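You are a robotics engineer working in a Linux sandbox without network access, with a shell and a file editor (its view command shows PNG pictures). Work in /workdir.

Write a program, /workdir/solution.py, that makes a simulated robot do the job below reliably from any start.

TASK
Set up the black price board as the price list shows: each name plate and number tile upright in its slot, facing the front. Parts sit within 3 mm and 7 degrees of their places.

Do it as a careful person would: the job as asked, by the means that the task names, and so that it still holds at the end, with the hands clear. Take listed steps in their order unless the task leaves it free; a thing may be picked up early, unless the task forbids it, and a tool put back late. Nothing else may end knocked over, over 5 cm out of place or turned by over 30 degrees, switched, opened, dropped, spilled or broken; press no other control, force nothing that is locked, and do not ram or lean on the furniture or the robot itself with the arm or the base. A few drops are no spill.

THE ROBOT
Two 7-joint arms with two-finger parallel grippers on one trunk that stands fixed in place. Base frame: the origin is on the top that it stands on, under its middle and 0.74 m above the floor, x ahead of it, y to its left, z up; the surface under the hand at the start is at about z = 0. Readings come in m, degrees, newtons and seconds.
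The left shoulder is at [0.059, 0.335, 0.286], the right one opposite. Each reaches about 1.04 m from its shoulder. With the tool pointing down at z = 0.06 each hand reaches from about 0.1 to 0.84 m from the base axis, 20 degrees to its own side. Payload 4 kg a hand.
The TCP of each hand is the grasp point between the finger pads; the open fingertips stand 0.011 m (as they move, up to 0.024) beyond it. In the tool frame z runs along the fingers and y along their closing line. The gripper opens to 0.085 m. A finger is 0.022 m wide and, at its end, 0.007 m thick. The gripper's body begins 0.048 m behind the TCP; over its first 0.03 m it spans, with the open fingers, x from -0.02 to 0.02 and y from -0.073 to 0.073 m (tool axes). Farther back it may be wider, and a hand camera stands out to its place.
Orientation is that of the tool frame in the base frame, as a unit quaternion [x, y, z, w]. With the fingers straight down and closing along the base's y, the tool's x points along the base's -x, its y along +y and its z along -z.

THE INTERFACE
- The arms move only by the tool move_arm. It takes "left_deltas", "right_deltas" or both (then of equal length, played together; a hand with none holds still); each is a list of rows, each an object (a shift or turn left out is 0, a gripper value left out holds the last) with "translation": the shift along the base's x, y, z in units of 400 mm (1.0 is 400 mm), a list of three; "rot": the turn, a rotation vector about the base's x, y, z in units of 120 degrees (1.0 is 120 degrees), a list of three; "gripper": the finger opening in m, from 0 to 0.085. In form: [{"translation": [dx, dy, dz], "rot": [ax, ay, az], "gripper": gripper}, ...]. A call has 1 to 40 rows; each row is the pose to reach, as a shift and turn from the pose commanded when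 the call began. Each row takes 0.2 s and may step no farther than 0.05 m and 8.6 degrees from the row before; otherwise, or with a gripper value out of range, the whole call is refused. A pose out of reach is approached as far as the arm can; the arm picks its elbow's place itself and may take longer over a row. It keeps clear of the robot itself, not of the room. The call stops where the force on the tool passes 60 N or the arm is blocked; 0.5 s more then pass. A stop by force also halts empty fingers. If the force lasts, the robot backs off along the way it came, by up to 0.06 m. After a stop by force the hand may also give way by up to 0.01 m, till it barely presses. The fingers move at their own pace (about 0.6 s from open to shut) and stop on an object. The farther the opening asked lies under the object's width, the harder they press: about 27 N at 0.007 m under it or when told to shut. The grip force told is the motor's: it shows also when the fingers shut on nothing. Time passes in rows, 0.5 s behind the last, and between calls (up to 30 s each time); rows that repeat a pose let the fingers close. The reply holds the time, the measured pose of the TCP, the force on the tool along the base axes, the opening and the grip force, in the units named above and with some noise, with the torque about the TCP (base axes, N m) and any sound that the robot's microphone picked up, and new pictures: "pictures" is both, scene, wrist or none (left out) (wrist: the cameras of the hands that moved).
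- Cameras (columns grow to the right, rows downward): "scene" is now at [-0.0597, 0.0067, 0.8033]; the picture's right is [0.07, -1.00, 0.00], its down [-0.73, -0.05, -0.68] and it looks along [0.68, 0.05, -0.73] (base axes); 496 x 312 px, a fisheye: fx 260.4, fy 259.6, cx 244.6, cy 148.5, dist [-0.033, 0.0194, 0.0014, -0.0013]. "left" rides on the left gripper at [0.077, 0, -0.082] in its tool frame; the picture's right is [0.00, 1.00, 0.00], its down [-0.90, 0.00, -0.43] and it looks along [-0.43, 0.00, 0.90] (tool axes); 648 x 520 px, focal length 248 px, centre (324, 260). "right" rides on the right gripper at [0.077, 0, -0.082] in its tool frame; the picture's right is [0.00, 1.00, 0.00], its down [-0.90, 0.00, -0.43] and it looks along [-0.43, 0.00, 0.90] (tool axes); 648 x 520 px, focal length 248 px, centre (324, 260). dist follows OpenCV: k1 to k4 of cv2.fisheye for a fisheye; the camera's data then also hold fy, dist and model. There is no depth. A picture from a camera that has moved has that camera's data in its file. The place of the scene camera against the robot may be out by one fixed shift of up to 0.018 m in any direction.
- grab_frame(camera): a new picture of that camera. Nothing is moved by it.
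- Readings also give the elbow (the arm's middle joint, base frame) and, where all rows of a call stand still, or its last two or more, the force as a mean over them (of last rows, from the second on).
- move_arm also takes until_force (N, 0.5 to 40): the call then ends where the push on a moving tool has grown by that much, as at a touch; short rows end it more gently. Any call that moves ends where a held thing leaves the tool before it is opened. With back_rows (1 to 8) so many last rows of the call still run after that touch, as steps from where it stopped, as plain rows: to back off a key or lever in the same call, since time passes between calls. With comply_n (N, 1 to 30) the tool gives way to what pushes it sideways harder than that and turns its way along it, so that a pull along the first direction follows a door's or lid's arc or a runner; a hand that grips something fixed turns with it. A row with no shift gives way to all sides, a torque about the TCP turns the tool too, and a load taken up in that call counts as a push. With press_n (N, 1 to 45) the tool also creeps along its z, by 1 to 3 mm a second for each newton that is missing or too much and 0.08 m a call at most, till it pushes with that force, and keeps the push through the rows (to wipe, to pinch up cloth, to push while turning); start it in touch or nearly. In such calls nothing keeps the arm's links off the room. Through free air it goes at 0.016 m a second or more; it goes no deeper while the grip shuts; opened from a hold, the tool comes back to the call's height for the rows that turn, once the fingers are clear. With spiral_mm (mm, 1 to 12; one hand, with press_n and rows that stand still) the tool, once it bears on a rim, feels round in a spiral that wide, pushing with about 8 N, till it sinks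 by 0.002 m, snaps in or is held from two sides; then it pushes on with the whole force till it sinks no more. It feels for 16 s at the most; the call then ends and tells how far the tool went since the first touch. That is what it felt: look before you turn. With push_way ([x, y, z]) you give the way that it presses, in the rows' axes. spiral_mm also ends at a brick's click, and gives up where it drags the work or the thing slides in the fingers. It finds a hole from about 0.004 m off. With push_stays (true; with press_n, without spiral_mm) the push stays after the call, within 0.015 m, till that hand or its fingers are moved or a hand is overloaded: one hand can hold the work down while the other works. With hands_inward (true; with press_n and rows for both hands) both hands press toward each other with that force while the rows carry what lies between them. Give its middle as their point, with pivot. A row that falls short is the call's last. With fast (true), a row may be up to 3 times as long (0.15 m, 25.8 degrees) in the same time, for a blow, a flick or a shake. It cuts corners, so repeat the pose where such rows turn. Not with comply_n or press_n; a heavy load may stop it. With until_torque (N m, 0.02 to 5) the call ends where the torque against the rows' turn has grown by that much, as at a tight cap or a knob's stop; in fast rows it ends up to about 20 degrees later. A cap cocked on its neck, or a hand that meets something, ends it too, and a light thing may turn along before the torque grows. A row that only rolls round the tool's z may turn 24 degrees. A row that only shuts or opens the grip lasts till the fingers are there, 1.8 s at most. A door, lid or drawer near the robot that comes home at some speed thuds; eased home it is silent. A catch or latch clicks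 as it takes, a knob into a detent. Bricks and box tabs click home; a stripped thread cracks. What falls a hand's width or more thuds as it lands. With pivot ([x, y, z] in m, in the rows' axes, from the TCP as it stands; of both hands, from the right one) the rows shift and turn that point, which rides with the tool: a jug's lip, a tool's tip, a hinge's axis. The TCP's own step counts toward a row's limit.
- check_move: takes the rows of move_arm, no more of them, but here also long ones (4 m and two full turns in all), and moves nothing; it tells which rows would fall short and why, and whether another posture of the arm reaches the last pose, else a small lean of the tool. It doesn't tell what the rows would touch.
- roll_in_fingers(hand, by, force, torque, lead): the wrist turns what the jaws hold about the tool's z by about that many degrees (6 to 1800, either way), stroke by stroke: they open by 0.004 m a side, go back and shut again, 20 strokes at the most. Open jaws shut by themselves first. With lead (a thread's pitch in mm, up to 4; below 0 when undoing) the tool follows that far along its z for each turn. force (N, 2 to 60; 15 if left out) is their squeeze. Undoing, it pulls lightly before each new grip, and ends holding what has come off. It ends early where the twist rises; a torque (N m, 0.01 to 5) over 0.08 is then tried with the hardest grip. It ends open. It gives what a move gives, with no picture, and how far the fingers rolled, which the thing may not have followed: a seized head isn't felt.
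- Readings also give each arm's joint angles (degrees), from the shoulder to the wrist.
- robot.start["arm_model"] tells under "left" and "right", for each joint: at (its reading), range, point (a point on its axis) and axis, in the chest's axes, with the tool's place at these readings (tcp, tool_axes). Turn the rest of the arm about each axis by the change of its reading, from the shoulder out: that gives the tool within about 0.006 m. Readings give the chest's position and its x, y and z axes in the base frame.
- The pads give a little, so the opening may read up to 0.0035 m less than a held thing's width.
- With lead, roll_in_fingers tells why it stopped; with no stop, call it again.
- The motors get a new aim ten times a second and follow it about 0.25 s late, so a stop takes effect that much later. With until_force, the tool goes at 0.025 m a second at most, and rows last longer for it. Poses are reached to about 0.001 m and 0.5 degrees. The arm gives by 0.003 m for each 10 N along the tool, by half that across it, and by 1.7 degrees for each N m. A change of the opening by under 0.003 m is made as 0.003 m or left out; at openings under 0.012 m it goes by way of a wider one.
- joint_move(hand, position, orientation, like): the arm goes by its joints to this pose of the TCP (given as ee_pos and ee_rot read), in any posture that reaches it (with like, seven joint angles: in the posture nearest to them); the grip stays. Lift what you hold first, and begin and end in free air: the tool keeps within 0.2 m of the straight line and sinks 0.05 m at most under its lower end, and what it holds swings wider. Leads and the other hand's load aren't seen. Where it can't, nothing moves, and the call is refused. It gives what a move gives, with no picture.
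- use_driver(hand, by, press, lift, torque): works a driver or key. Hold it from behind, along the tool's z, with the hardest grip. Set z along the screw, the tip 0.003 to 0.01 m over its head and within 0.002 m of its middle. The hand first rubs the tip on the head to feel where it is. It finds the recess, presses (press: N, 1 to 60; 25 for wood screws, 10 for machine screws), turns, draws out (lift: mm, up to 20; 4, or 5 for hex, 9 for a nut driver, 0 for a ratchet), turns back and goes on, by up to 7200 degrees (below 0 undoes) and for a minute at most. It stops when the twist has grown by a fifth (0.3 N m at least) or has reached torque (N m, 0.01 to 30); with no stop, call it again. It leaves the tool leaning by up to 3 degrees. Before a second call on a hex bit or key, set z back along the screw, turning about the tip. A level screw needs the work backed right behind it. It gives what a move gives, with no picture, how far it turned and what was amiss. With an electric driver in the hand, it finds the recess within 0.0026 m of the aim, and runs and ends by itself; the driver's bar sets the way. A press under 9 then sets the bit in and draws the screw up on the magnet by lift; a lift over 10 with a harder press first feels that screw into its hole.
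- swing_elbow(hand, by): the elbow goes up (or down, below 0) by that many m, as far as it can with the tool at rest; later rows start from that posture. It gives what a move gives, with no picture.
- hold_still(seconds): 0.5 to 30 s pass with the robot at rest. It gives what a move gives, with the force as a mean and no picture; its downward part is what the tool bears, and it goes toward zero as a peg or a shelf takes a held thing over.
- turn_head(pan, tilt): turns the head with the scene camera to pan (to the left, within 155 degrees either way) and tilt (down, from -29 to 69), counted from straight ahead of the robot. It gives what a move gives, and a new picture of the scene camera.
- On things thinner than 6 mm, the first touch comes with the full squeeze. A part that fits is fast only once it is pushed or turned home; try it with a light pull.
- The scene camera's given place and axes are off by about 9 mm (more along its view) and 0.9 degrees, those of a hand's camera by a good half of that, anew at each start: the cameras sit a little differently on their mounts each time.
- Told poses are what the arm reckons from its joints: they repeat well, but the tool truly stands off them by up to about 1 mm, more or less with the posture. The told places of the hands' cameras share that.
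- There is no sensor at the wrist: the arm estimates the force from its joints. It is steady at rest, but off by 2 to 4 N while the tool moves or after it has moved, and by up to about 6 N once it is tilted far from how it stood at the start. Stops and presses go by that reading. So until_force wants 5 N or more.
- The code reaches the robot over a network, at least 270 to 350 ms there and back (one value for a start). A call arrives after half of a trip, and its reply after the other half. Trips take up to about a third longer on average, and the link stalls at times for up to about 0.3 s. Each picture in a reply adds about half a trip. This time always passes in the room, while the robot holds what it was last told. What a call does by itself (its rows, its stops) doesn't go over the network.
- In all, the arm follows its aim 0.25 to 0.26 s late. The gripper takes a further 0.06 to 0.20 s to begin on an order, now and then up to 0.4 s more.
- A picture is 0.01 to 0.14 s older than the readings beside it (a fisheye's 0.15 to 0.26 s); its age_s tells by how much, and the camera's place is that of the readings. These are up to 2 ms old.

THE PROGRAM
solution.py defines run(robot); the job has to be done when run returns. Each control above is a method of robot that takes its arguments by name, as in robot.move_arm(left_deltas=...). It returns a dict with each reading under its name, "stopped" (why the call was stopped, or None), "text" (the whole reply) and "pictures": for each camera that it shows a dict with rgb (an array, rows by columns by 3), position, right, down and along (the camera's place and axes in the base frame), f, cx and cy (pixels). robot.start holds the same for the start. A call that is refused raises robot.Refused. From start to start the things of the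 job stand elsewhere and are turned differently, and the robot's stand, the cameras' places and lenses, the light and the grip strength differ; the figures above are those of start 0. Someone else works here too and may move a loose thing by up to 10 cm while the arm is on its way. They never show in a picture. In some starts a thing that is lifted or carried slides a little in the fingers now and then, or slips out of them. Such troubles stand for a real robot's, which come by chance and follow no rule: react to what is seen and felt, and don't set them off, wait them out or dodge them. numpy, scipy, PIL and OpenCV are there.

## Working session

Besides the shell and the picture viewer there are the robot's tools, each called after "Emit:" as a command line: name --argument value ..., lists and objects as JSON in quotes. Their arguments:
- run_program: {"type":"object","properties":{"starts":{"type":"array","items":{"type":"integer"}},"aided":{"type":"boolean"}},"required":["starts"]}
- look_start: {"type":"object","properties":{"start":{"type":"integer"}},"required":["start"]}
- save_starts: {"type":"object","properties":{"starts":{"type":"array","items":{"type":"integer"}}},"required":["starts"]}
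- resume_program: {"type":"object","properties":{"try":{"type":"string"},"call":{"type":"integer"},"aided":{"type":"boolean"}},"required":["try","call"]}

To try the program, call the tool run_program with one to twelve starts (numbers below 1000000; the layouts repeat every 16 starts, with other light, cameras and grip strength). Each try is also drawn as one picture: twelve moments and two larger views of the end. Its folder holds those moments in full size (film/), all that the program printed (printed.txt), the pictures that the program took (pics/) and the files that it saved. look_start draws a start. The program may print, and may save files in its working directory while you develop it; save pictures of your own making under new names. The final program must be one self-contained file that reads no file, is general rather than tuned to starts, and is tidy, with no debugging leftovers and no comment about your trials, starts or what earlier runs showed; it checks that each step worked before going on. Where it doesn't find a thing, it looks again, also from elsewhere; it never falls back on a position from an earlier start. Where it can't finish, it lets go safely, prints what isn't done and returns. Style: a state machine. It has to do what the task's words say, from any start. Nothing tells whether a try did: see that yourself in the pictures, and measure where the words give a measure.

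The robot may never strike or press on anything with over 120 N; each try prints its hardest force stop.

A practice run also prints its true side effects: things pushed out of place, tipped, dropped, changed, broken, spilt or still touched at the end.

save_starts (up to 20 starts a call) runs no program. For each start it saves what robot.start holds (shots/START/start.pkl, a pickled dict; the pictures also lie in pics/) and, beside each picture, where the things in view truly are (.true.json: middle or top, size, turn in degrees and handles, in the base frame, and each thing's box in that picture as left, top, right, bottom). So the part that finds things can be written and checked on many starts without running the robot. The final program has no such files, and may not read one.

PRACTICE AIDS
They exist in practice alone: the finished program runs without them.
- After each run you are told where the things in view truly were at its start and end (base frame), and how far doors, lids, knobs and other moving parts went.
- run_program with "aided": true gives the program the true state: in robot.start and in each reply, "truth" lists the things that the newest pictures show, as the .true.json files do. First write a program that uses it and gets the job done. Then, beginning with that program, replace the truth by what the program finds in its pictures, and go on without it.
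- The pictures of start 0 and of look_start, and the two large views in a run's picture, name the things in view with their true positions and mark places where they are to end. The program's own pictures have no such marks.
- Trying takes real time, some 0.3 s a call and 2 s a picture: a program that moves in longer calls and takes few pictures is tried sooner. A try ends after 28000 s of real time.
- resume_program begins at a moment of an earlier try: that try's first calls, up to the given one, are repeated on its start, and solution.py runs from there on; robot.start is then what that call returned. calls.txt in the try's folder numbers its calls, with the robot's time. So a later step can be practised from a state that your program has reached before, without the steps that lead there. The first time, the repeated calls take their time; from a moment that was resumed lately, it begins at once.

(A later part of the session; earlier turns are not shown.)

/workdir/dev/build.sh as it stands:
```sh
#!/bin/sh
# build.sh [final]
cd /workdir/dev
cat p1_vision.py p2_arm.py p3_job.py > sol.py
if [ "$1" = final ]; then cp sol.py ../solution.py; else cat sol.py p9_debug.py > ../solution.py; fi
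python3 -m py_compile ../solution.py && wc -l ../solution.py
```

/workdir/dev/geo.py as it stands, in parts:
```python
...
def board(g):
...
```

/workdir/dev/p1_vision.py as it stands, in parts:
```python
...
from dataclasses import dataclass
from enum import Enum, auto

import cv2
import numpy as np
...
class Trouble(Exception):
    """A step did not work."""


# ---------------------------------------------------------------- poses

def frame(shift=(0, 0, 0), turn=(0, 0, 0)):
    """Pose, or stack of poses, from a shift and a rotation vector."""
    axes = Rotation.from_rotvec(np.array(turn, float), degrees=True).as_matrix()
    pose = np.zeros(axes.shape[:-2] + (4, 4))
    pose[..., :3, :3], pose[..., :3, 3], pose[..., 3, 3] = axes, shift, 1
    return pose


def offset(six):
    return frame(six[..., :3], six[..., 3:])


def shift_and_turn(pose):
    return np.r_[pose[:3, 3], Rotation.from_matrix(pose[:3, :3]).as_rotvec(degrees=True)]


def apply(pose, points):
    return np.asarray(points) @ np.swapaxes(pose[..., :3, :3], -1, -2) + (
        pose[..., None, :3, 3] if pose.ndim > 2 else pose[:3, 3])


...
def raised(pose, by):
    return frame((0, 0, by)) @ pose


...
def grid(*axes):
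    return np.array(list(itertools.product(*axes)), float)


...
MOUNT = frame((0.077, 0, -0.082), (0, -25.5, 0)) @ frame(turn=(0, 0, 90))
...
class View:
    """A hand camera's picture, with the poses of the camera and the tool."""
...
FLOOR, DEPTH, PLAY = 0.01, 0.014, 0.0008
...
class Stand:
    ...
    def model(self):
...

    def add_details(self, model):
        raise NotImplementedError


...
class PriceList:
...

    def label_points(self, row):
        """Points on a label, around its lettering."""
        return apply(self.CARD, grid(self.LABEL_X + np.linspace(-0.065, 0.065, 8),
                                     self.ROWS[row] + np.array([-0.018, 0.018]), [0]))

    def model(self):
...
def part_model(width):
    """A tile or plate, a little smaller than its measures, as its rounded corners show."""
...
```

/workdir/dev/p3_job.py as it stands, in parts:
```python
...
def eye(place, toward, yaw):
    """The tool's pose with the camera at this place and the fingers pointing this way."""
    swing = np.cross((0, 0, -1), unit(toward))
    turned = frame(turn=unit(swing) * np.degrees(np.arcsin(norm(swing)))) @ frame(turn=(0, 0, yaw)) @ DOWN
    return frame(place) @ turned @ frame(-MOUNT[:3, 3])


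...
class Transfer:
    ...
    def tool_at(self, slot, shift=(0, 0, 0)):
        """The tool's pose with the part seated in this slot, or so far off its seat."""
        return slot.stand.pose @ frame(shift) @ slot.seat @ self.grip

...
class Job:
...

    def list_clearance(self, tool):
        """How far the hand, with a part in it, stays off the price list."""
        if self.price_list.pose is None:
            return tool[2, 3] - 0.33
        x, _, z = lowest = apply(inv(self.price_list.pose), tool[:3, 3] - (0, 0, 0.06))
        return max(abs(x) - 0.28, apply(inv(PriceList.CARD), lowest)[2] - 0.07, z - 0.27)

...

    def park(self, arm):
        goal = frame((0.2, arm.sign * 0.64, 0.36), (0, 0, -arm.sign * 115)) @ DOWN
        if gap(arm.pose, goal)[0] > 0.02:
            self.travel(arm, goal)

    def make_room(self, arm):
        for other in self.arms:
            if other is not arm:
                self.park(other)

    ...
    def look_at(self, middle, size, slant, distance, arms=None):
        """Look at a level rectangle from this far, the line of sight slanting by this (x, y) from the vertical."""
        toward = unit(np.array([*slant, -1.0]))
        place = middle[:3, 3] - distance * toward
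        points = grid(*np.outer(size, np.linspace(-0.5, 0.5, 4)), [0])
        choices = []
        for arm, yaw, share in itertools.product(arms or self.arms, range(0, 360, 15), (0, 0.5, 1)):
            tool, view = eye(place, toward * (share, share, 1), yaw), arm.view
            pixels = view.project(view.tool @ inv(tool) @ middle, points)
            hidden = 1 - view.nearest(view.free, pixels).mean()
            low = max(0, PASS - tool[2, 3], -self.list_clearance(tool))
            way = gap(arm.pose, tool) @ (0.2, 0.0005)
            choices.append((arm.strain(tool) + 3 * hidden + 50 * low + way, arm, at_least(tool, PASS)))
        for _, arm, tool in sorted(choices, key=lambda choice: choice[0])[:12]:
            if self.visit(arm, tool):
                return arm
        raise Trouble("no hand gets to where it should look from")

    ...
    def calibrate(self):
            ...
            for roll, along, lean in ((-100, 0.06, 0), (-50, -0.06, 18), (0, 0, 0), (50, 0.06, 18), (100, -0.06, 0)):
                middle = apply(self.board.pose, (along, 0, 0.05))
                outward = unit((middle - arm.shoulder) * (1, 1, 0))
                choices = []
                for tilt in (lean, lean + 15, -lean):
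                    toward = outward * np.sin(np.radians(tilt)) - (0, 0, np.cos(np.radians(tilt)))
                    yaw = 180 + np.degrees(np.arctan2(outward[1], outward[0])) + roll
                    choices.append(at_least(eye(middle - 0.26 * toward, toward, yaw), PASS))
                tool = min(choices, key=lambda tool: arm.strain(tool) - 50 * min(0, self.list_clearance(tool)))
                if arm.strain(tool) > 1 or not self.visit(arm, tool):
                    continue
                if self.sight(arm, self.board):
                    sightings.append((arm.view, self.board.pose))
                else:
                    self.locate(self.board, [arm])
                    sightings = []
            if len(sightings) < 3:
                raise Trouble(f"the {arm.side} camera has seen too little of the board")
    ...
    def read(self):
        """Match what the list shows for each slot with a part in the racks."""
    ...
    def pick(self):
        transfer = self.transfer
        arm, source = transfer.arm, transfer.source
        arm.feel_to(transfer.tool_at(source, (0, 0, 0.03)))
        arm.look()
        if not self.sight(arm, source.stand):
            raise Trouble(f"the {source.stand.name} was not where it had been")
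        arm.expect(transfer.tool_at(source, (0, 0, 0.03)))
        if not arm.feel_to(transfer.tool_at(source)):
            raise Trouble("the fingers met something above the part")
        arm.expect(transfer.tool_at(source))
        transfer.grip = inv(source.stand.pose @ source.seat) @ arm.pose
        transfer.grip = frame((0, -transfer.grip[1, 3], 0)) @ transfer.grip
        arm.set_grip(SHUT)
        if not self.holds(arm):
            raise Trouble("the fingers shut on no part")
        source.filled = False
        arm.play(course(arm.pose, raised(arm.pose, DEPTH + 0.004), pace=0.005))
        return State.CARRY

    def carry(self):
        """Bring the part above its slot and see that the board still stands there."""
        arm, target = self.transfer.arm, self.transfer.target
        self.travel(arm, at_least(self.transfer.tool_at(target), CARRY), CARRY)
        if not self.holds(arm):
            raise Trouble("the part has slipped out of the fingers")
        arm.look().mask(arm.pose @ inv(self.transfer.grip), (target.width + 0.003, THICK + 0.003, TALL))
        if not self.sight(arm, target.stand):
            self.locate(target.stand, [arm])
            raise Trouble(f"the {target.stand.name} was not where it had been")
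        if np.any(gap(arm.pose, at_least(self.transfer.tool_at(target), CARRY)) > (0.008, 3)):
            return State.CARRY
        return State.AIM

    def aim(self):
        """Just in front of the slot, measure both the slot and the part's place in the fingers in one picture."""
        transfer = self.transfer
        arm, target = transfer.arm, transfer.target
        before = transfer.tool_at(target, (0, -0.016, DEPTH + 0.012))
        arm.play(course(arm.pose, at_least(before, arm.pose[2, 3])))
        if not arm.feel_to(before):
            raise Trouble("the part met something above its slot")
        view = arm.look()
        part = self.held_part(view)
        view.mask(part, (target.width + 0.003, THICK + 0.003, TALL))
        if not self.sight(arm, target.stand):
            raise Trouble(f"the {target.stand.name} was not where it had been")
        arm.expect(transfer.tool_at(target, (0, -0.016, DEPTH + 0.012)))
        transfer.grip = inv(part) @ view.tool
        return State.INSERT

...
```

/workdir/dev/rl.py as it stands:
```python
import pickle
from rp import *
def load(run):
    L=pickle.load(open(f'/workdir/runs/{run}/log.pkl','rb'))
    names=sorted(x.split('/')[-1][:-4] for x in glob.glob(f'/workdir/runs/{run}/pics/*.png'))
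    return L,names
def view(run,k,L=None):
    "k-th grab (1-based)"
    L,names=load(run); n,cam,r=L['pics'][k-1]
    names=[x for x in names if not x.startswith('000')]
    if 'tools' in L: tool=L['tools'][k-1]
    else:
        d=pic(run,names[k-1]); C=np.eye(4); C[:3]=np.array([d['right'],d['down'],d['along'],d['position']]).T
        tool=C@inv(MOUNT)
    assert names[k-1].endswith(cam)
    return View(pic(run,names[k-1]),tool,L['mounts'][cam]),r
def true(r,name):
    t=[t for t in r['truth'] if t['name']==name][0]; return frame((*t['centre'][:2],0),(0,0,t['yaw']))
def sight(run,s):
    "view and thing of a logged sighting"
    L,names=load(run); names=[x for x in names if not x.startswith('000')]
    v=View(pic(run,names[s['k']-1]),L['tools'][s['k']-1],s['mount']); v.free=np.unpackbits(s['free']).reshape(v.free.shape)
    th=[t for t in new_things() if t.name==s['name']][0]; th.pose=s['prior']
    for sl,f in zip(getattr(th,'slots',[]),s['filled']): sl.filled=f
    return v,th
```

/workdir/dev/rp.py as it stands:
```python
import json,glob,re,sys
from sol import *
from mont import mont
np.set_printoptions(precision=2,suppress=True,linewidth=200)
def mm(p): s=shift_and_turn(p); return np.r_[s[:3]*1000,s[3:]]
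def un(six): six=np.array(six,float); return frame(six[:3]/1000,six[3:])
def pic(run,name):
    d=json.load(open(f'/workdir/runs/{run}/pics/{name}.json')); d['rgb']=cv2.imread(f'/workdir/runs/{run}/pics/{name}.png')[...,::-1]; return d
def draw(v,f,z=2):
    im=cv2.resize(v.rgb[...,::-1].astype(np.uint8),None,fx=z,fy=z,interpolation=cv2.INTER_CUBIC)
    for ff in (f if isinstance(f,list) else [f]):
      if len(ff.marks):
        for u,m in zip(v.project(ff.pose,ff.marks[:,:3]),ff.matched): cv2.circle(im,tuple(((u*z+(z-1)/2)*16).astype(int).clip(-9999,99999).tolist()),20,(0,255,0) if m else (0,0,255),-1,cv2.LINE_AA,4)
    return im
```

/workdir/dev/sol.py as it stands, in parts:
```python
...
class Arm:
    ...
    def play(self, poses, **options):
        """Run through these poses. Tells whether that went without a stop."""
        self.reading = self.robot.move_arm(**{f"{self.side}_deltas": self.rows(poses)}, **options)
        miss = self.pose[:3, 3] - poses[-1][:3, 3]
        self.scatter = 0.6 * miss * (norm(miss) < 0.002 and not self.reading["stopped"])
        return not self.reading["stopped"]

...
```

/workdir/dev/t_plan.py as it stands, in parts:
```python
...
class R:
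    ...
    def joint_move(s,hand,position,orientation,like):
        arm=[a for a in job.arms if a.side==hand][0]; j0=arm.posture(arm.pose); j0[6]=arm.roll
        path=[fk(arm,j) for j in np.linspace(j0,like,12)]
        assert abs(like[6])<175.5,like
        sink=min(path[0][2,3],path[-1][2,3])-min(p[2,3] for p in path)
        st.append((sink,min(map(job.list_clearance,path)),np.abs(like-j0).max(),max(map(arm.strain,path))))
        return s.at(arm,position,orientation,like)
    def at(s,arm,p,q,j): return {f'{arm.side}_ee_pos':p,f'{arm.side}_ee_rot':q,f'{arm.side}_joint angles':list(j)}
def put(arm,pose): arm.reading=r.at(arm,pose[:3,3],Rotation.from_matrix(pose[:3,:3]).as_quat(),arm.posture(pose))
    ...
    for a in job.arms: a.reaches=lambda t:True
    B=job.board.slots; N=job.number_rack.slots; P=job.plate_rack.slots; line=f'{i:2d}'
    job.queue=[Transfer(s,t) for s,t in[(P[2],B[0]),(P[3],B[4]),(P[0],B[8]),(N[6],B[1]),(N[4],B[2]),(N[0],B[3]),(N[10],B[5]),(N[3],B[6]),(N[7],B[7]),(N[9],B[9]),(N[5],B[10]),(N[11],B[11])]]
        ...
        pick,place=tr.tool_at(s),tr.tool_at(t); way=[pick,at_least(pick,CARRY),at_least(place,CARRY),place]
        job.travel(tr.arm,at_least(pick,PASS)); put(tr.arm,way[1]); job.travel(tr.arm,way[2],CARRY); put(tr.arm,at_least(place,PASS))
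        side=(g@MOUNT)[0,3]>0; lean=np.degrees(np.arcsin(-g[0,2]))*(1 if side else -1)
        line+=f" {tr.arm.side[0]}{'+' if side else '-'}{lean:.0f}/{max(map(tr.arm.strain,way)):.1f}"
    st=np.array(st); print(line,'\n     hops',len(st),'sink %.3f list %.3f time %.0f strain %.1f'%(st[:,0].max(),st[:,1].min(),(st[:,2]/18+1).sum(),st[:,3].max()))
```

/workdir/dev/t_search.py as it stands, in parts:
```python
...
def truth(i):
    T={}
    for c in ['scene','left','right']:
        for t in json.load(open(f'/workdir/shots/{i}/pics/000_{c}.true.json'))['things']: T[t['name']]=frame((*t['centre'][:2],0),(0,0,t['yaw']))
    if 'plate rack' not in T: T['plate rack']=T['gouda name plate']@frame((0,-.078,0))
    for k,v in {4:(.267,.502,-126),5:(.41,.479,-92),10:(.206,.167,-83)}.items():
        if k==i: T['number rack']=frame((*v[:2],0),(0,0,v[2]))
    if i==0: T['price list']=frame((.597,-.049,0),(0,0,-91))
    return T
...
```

View /workdir/dev/m.png

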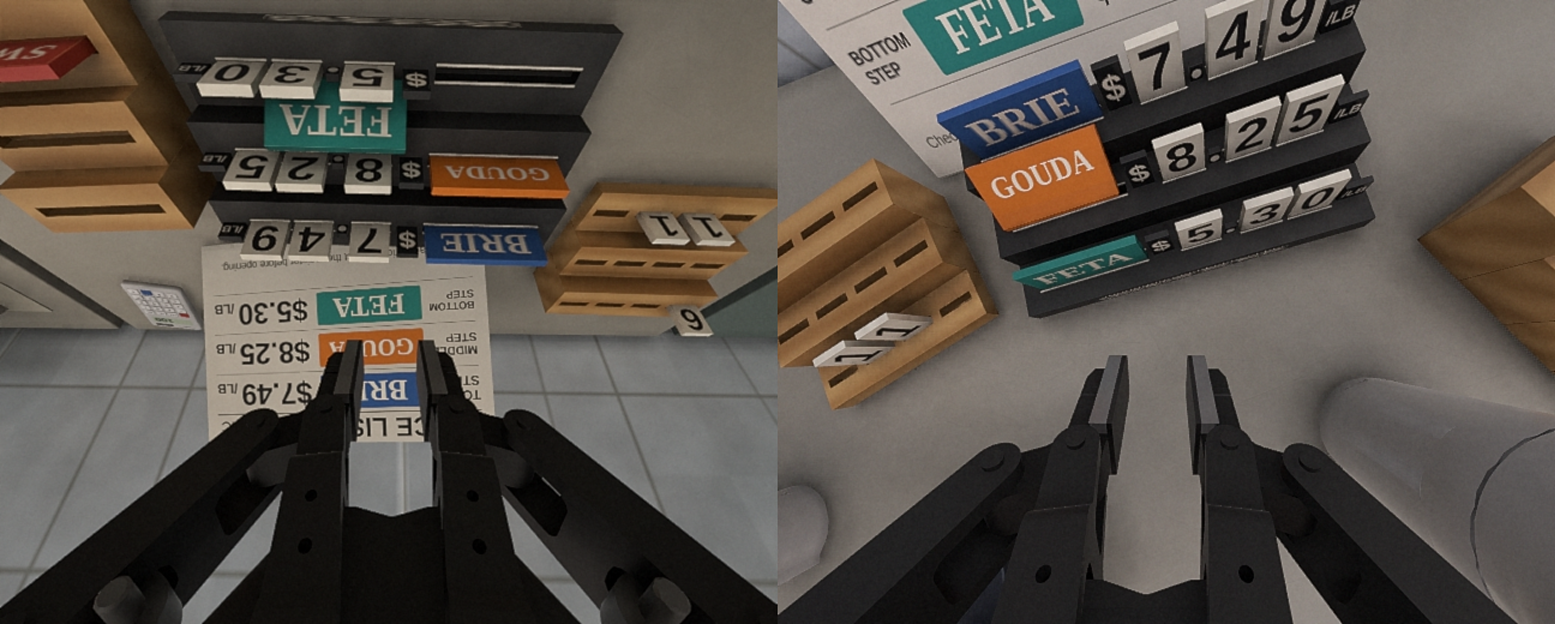

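```bash
cd /workdir/dev; cat > t_slide.py <<'E'
from rl import *
import os
shown=False
for d in sorted(glob.glob('/workdir/runs/01[23]_start*')):
    run=os.path.basename(d); L,_=load(run); line=[]
    for s in L['sights']:
        if s['state'] not in('AIM','CARRY'): continue
        n,cam,r=L['pics'][s['k']-1]; tool=L['tools'][s['k']-1]
        c=[t for t in r['truth'] if ('tile' in t['name'] or 'name plate' in t['name']) and norm(np.subtract(t['centre'],tool[:3,3]))<0.05]
        if not c: continue
        t=c[0]
        if not shown: print(t); shown=True
        loc=np.subtract(t['centre'],tool[:3,3])*1000; ax=frame(turn=(0,0,t['yaw']))[:3,:3]; loc=loc@ax
        lean=np.degrees(np.arccos(-tool[2,2]))
        if abs(loc[2]+20+12*np.cos(np.radians(lean)))>1.8 or abs(abs(loc[0])-12*np.sin(np.radians(lean)))>1.8: line.append(f"k{s['k']}{s['state'][0]} {t['name'].split()[1]} lean{lean:.0f} x{loc[0]:.1f} z{loc[2]:.1f} {[ (k,v) for k,v in t.items() if k not in ('name','centre','yaw','size','box','handles')] or ''}")
    print(run,' | '.join(line)[:900])
E
python3 t_slide.py
```

```text
{'name': 'feta name plate', 'centre': [0.294, 0.03, 0.198], 'size': [0.12, 0.008, 0.06], 'yaw': -93.0, 'tilt': 0, 'foot_top_z': [0.168, 0.228]}
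012_start0 
012_start10 k27C name lean24 x-5.9 z-35.9 [('tilt', 1), ('foot_top_z', [0.163, 0.225])] | k28A name lean24 x-6.5 z-35.9 [('tilt', 1), ('foot_top_z', [0.089, 0.151])]
012_start11 
012_start4 
013_start1 
013_start12 
013_start13 k21C name lean0 x-0.8 z-39.1 [('tilt', 0), ('foot_top_z', [0.161, 0.221])] | k22A name lean1 x-0.6 z-38.7 [('tilt', 1), ('foot_top_z', [0.058, 0.118])] | k26C name lean16 x-2.5 z-35.7 [('tilt', 1), ('foot_top_z', [0.164, 0.225])] | k27A name lean16 x-2.9 z-40.1 [('tilt', 1), ('foot_top_z', [0.086, 0.148])] | k41C zero lean0 x-0.4 z-35.3 [('tilt', 1), ('foot_top_z', [0.165, 0.225])] | k42A zero lean1 x-0.4 z-35.4 [('tilt', 1), ('foot_top_z', [0.033, 0.093])] | k57A five lean8 x0.5 z-30.0 [('tilt', 1), ('foot_top_z', [0.065, 0.126])] | k70C nine lean8 x1.6 z-35.9 [('tilt', 1), ('foot_top_z', [0.164, 0.225])] | k71A nine lean8 x1.1 z-35.7 [('tilt', 2), ('foot_top_z', [0.09, 0.151])]
013_start14 
013_start15 
013_start2 
013_start3 k63C five lean1 x0.1 z-36.7 [('tilt', 0), ('foot_top_z', [0.163, 0.223])] | k64A five lean1 x0.4 z-36.6 [('tilt', 0), ('foot_top_z', [0.061, 0.121])] | k68C seven lean0 x-0.6 z-34.9 [('tilt', 1), ('foot_top_z', [0.164, 0.225])] | k69A seven lean0 x0.2 z-34.5 [('tilt', 0), ('foot_top_z', [0.092, 0.152])] | k75C four lean8 x-2.7 z-34.4 [('tilt', 0), ('foot_top_z', [0.165, 0.225])] | k76A four lean8 x-2.2 z-35.0 [('tilt', 0), ('foot_top_z', [0.092, 0.152])]
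013_start5 
013_start6 k43C zero lean1 x-2.8 z-43.9 [('tilt', 1), ('foot_top_z', [0.155, 0.216])] | k44A zero lean0 x-2.9 z-44.2 [('tilt', 1), ('foot_top_z', [0.084, 0.145])] | k58C two lean8 x3.5 z-30.8 [('tilt', 0), ('foot_top_z', [0.169, 0.229])] | k60C two lean8 x3.7 z-35.3 [('tilt', 0), ('foot_top_z', [0.165, 0.225])] | k62C two lean8 x3.5 z-35.4 [('tilt', 0), ('foot_top_z', [0.165, 0.225])] | k63A two lean8 x3.6 z-34.9 [('tilt', 1), ('foot_top_z', [0.062, 0.123])] | k77C four lean0 x-0.6 z-35.0 [('tilt', 0), ('foot_top_z', [0.165, 0.225])] | k78A four lean0 x-0.8 z-35.0 [('tilt', 0), ('foot_top_z', [0.094, 0.154])] | k82C nine lean0 x-0.5 z-34.6 [('tilt', 1), ('foot_top_z', [0.165, 0.225])] | k83A nine lean0 x-0.4 z-34.1 [('tilt', 0), ('foot_top_z', [0.094, 0.154])]
013_start7 
013_start8 
013_start9 k26C name lean24 x-4.5 z-35.6 [('tilt', 1), ('foot_top_z', [0.163, 0.225])] | k27A name lean24 x-4.7 z-35.9 [('tilt', 1), ('foot_top_z', [0.089, 0.151])] | k36C three lean0 x-1.8 z-35.0 [('tilt', 0), ('foot_top_z', [0.164, 0.225])] | k37A three lean1 x-1.4 z-35.6 [('tilt', 0), ('foot_top_z', [0.032, 0.092])] | k72A nine lean8 x1.3 z-36.6 [('tilt', 2), ('foot_top_z', [0.09, 0.151])]/workdir/dev/t_slide.py:14: RuntimeWarning: invalid value encountered in arccos
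  lean=np.degrees(np.arccos(-tool[2,2]))
```

```bash
cd /workdir/dev; cp p2_arm.py p2_old.py; cp p3_job.py p3_old.py; cat > p2_arm.py <<'E'


# ---------------------------------------------------------------- arms

OPEN, SHUT = 0.024, 0.0
PASS, CARRY = 0.19, 0.23  # heights of the TCP at which an empty and a loaded hand clear the stands


def at_least(pose, height):
    return raised(pose, max(0, height - pose[2, 3]))


def gap(pose, other):
    """Distance and angle between two poses."""
    six = shift_and_turn(inv(pose) @ other)
    return np.array([norm(six[:3]), norm(six[3:])])


def course(start, goal, pace):
    """Tool poses, a row apart, on the straight way from start to goal."""
    count = 1 + int(np.max(gap(start, goal) / (pace, 6)))
    return start @ offset(np.linspace(0, shift_and_turn(inv(start) @ goal), count + 1)[1:])


def fingertip(opening):
    """How far the fingertips stand beyond the TCP."""
    return np.sqrt(0.057 ** 2 - (opening / 2 - 0.0055) ** 2) - 0.033


@lru_cache
def hand_boxes(opening):
    """Fingers, body, wrist and camera as (low corner, high corner) in the tool frame."""
    tip, half = fingertip(opening), opening / 2
    body = min(half + 0.05, 0.073)
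    boxes = [((-0.02, -body, -0.078), (0.02, body, -0.045)), ((-0.045, -0.055, -0.3), (0.045, 0.055, -0.078)),
             ((0.04, -0.025, -0.13), (0.1, 0.025, -0.075))]
    for wide, thick, start, end in ((0.011, 0.007, 0, 0.02), (0.013, 0.017, 0.02, 0.033), (0.018, 0.032, 0.033, 0.06)):
        boxes += [((-wide, y, tip - end), (wide, y + thick, tip - start)) for y in (half, -half - thick)]
    return np.array(boxes)


def box_points(low, high, most=5):
    return grid(*(np.linspace(a, b, min(most, 2 + int((b - a) / 0.01))) for a, b in zip(low, high)))


@lru_cache
def hand_points(opening, most=5):
    return np.vstack([box_points(low, high, most) for low, high in hand_boxes(opening)])


def clearance(points, solids):
    """Least distance of points from solids, each a pose and its boxes; below 0 inside one."""
    least = np.inf
    for pose, boxes in solids:
        local = apply(inv(pose), points)
        for low, high in boxes:
            beyond = np.maximum(low - local, local - high)
            distance = norm(np.maximum(beyond, 0), axis=-1) + np.minimum(beyond.max(-1), 0)
            least = np.minimum(least, distance.min(-1))
    return least


def slab(height):
    """A solid that fills everything below this height."""
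    return np.eye(4), np.array([((-2, -2, -1), (2, 2, height))])


class Arm:
    UPPER_ARM, FOREARM, HAND = 0.4208, 0.3143, 0.3095
    MAST = (-0.07, 0)

    def __init__(self, robot, side):
        self.robot, self.side, self.reading = robot, side, robot.start
        self.sign = 1 if side == "left" else -1
        self.shoulder = np.add(robot.start["chest position"], robot.start["arm_model"][side]["point"][1])
        self.mount, self.calibrated = MOUNT, False
        self.view = View(robot.start["pictures"][side], self.pose, self.mount)
        self.scatter = np.zeros(3)  # how far the tool is thought to stand off its commanded place
        self.load = np.zeros((0, 3))  # points on what the fingers hold, in the tool frame

    @property
    def pose(self):
        turn = Rotation.from_quat(self.reading[f"{self.side}_ee_rot"]).as_rotvec(degrees=True)
        return frame(self.reading[f"{self.side}_ee_pos"], turn)

    @property
    def width(self):
        return self.reading[f"{self.side}_width"]

    @property
    def outline(self):
        return np.vstack([hand_points(round(self.width, 2), 3), self.load])

    def posture(self, tool):
        """The joint angles for this pose of the tool, with the elbow up."""
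        x, y, z = wrist = apply(tool, (0, 0, -self.HAND)) - self.shoulder
        upper, lower = self.UPPER_ARM, self.FOREARM
        elbow = np.arccos(np.clip((wrist @ wrist - upper ** 2 - lower ** 2) / (2 * upper * lower), -1, 1))
        lean = np.arctan2(np.hypot(x, y), z) - np.arctan2(lower * np.sin(elbow), upper + lower * np.cos(elbow))
        bearing = np.arctan2(y, x)
        hand = Rotation.from_euler("ZY", (bearing, lean + elbow)).as_matrix().T @ tool[:3, :3]
        twist, bend = np.arctan2(hand[1, 2], hand[0, 2]), np.arccos(np.clip(hand[2, 2], -1, 1))
        roll = np.arctan2(-hand[2, 1], hand[2, 0])
        return np.degrees((-self.sign * bearing, lean, 0, elbow, self.sign * twist, bend, self.sign * roll))

    def tool_poses(self, postures):
        """The reverse of posture, for a stack of them."""
        bearing, lean, _, elbow, twist, bend, roll = np.array(postures).T[..., None]
        about_y, about_z = np.array([0, 1, 0]), np.array([0, 0, self.sign])
        return (frame(self.shoulder, -bearing * about_z) @ frame(turn=lean * about_y)
                @ frame((0, 0, self.UPPER_ARM), elbow * about_y) @ frame((0, 0, self.FOREARM), twist * about_z)
                @ frame(turn=bend * about_y) @ frame((0, 0, self.HAND), (roll + 180) * about_z))

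    def strain(self, tool):
        """0 for an easy pose, about 1 for one at a limit of the arm or next to the robot's body."""
        bearing, _, _, elbow, twist, bend, roll = np.abs(self.posture(tool))
        hand = apply(tool, [(0, 0, 0), MOUNT[:3, 3], (0, 0, -self.HAND / 2), (0, 0, -self.HAND)])
        mast, neighbour = (norm(hand[:, :2] - post, axis=1).min() for post in (self.MAST, self.shoulder[:2] * (1, -1)))
        excess = ((elbow - 127) / 17, (57 - elbow) / 40, (bearing - 100) / 50, (twist - 90) / 80,
                  (bend - 85) / 30, (20 - bend) / 20, (roll - 115) / 55,
                  (0.18 - mast) / 0.05, (0.14 - neighbour) / 0.04)
        return np.sum(np.maximum(excess, 0) ** 2)

    def rows(self, poses):
        now = self.pose
        return [{"translation": ((pose[:3, 3] - now[:3, 3] + self.scatter) / 0.4).tolist(),
                 "rot": (shift_and_turn(pose @ inv(now))[3:] / 120).tolist()} for pose in poses]

    def reaches(self, tool):
        """Whether the arm gets to a pose in some posture that keeps clear of the robot."""
        text = self.robot.check_move(**{f"{self.side}_deltas": self.rows([tool])})["text"]
        return "fall short" not in text or "another posture" in text

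    def routes(self, goal, solids):
        """Ways to a pose by the joints, straight or by one more pose: the best first, and only clear ones."""
        start, end = self.posture(self.pose), self.posture(goal)
        start[6] = self.reading[f"{self.side}_joint angles"][6]
        middle, chord = self.tool_poses([(start + end) / 2])[0], (self.pose + goal)[:3, 3] / 2
        vias = [raised(frame(inward * (chord - middle[:3, 3])) @ middle, up)
                for inward in (0, 0.5, 1) for up in (0, 0.05, 0.1, 0.17)]
        enough = min(0.015, *clearance(apply(np.array([self.pose, goal]), self.outline), solids)) - 0.008
        choices = []
        for route in [[goal]] + [[via, goal] for via in vias]:
            postures = [start, *map(self.posture, route)]
            path = self.tool_poses(np.linspace(postures[:-1], postures[1:], 12 // len(route), axis=1).reshape(-1, 7))
            if clearance(apply(path, self.outline), solids).min() > enough:
                detour = norm(path[len(path) // 2 - 1:len(path) // 2 + 1, :3, 3].mean(0) - chord)
                choices.append((max(map(self.strain, path)) + 2 * detour + 0.15 * len(route), route))
        return [route for _, route in sorted(choices, key=lambda choice: choice[0])]

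    def swing(self, goal, solids):
        """Go to a pose by the joints, which keeps the elbow up."""
        for route in self.routes(goal, solids)[:5]:
            try:
                for pose in route:
                    self.reading = self.robot.joint_move(
                        hand=self.side, position=pose[:3, 3].tolist(), like=self.posture(pose).tolist(),
                        orientation=Rotation.from_matrix(pose[:3, :3]).as_quat().tolist())
                    self.scatter = np.zeros(3)
                    if self.reading["stopped"]:
                        raise Trouble(f"the {self.side} hand was stopped on its way")
            except self.robot.Refused:
                continue
            self.expect(goal)
            return
        raise NoWay(f"the {self.side} hand finds no way to where it should go")

    def go_to(self, goal, pace=0.02, **options):
        """A short straight move. Tells whether it went without a stop."""
        poses = course(self.pose, goal, max(pace, gap(self.pose, goal)[0] / 38))
        self.reading = self.robot.move_arm(**{f"{self.side}_deltas": self.rows(poses)}, **options)
        miss = self.pose[:3, 3] - goal[:3, 3]
        self.scatter = 0.6 * miss * (norm(miss) < 0.002 and not self.reading["stopped"])
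        return not self.reading["stopped"]

    def expect(self, goal, within=(0.005, 2)):
        if np.any(gap(self.pose, goal) > within):
            raise Trouble(f"the {self.side} hand did not get where it should")

    def feel_to(self, goal, pace=0.005, force=8):
        """A straight move that ends at a touch. Tells whether it went without one."""
        return self.go_to(goal, pace, until_force=force)

    def feel_round(self):
        """Press down lightly and circle till what the hand holds sinks."""
        self.reading = self.robot.move_arm(**{f"{self.side}_deltas": 3 * [{}]},
                                           press_n=9, spiral_mm=3, push_way=[0, 0, -1])
        self.scatter = np.zeros(3)

    def rise(self, height):
        if self.pose[2, 3] < height - 0.005:
            goal = at_least(self.pose, height)
            self.go_to(goal)
            self.expect(goal, (0.012, 4))

    def set_grip(self, opening):
        self.reading = self.robot.move_arm(**{f"{self.side}_deltas": [{"gripper": opening}] + 2 * [{}]})
        if opening > SHUT:
            self.load = np.zeros((0, 3))

    def look(self):
        self.reading = {**self.reading, **self.robot.grab_frame(camera=self.side)}
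        self.view = View(self.reading["pictures"][self.side], self.pose, self.mount)
        return self.view
E
python3 - <<'E'
s=open('p1_vision.py').read()
s=s.replace("from enum import Enum, auto\n","from enum import Enum, auto\nfrom functools import lru_cache\n")
s=s.replace('''    """A step did not work."""
''','''    """A step did not work."""


class NoWay(Trouble):
    """An arm cannot get to a pose."""
''')
s=s.replace('''    def add_details(self, model):
        raise NotImplementedError
''','''    def solid(self):
        return self.pose, np.array(self.model().boxes)

    def add_details(self, model):
        raise NotImplementedError
''')
s=s.replace('''    def label_points(self, row):''','''    def solid(self):
        """The card and its prop, with a margin."""
        return self.pose @ self.CARD, np.array([((-0.225, 0, -0.17), (0.225, 0.325, 0.015))])

    def label_points(self, row):''')
open('p1_vision.py','w').write(s)

s=open('p3_job.py').read()
a=s.index("    def list_clearance"); b=s.index("    def park(")
s=s[:a]+'''    def skyline(self):
        """What a travelling hand keeps above: the stands, wherever they are, and the price list."""
        return [slab(0.29)] if self.price_list.pose is None else [slab(0.15), self.price_list.solid()]

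    def cramp(self, arm, tool):
        """What it costs to hold a hand at this pose in free air."""
        return arm.strain(tool) + 50 * max(0, 0.015 - clearance(apply(tool, arm.outline), self.skyline()))

    def travel(self, arm, goal):
        """Rise clear of the stands and go to a pose above them."""
        arm.rise(arm.pose[2, 3] + 0.166 - apply(arm.pose, arm.outline)[:, 2].min())
        arm.swing(goal, self.skyline())

    def visit(self, arm, goal):
        """Take a picture from a pose. Tells whether the arm could get there."""
        self.make_room(arm)
        try:
            self.travel(arm, goal)
        except NoWay:
            return False
        arm.look()
        return True

'''+s[b:]
s=s.replace('''            low = max(0, PASS - tool[2, 3], -self.list_clearance(tool))
            way = gap(arm.pose, tool) @ (0.2, 0.0005)
            choices.append((arm.strain(tool) + 3 * hidden + 50 * low + way, arm, at_least(tool, PASS)))
''','''            way = gap(arm.pose, tool) @ (0.2, 0.0005)
            choices.append((self.cramp(arm, tool) + 3 * hidden + way, arm, at_least(tool, PASS)))
''')
s=s.replace('''key=lambda tool: arm.strain(tool) - 50 * min(0, self.list_clearance(tool)))
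                if arm.strain(tool) > 1 or''','''key=lambda tool: self.cramp(arm, tool))
                if self.cramp(arm, tool) > 1 or''')
s=s.replace("arm.play(course(arm.pose, raised(arm.pose, DEPTH + 0.004), pace=0.005))","arm.load = apply(inv(transfer.grip), box_points(*part_model(source.width).boxes[0], 3))\n        arm.go_to(raised(arm.pose, DEPTH + 0.004), pace=0.005)")
s=s.replace("self.travel(arm, at_least(self.transfer.tool_at(target), CARRY), CARRY)","self.travel(arm, at_least(self.transfer.tool_at(target), CARRY))")
s=s.replace("arm.play(course(arm.pose, at_least(before, arm.pose[2, 3])))","arm.go_to(at_least(before, arm.pose[2, 3]))")
open('p3_job.py','w').write(s)
E
./build.sh
python3 - <<'E'
s=open('t_plan.py').read()
s=s.replace("min(map(job.list_clearance,path))","clearance(apply(np.array(path),arm.outline),job.skyline()).min()")
s=s.replace("job.travel(tr.arm,way[2],CARRY)","job.travel(tr.arm,way[2])").replace("f'{arm.side}_joint angles':list(j)}","f'{arm.side}_joint angles':list(j),f'{arm.side}_width':0.024,'stopped':None}")
s=s.replace("    B=job.board.slots","    if job.price_list.pose is None: job.price_list.pose=frame((0.58,0,0),(0,0,-90))\n    for a in job.arms: put(a,a.pose); a.rise=lambda h:None\n    B=job.board.slots")
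s=s.replace("print(line,'\\n     hops'","print(i,'hops'")
open('t_plan.py','w').write(s)
E
time python3 t_plan.py
```

```text
1222 ../solution.pyTraceback (most recent call last):
  File "/workdir/dev/t_plan.py", line 28, in <module>
    job.choose(); tr=job.transfer; s,t=tr.source,tr.target; job.plan_grip(); g=tr.grip; s.filled=False; t.filled=True
                                                            ~~~~~~~~~~~~~^^
  File "/workdir/dev/sol.py", line 1046, in plan_grip
    self.make_room(transfer.arm)
    ~~~~~~~~~~~~~~^^^^^^^^^^^^^^
  File "/workdir/dev/sol.py", line 868, in make_room
    self.park(other)
    ~~~~~~~~~^^^^^^^
  File "/workdir/dev/sol.py", line 863, in park
    self.travel(arm, goal)
    ~~~~~~~~~~~^^^^^^^^^^^
  File "/workdir/dev/sol.py", line 848, in travel
    arm.swing(goal, self.skyline())
    ~~~~~~~~~^^^^^^^^^^^^^^^^^^^^^^
  File "/workdir/dev/sol.py", line 695, in swing
    self.reading = self.robot.joint_move(
                   ~~~~~~~~~~~~~~~~~~~~~^
        hand=self.side, position=pose[:3, 3].tolist(), like=self.posture(pose).tolist(),
        ^^^^^^^^^^^^^^^^^^^^^^^^^^^^^^^^^^^^^^^^^^^^^^^^^^^^^^^^^^^^^^^^^^^^^^^^^^^^^^^^
        orientation=Rotation.from_matrix(pose[:3, :3]).as_quat().tolist())
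        ^^^^^^^^^^^^^^^^^^^^^^^^^^^^^^^^^^^^^^^^^^^^^^^^^^^^^^^^^^^^^^^^^^
  File "/workdir/dev/t_plan.py", line 11, in joint_move
    arm=[a for a in job.arms if a.side==hand][0]; j0=arm.posture(arm.pose); j0[6]=arm.roll
                                                                                  ^^^^^^^^
AttributeError: 'Arm' object has no attribute 'roll'

real	0m0.716s
user	0m0.807s
sys	0m0.082s
```

```bash
cd /workdir/dev; ls; wc -l p1_vision.py p2_arm.py p3_job.py p9_debug.py
```

```text
__pycache__
base.py
build.sh
cal0.pkl
geo.py
geo2.py
geo3.py
lst.py
m.png
m0.png
m1.png
mont.py
p1_vision.py
p2_arm.py
p2_old.py
p3_job.py
p3_old.py
p9_debug.py
rect.py
rl.py
rp.py
sol.py
t1.py
t2.py
t3.py
t31.py
t4.py
t5.py
t6.py
t_cal.py
t_fk.py
t_hold.py
t_plan.py
t_plan2.py
t_search.py
t_sight.py
t_slide.py
tab.py
x1.py
  539 p1_vision.py
  204 p2_arm.py
  411 p3_job.py
   68 p9_debug.py
 1222 total
```

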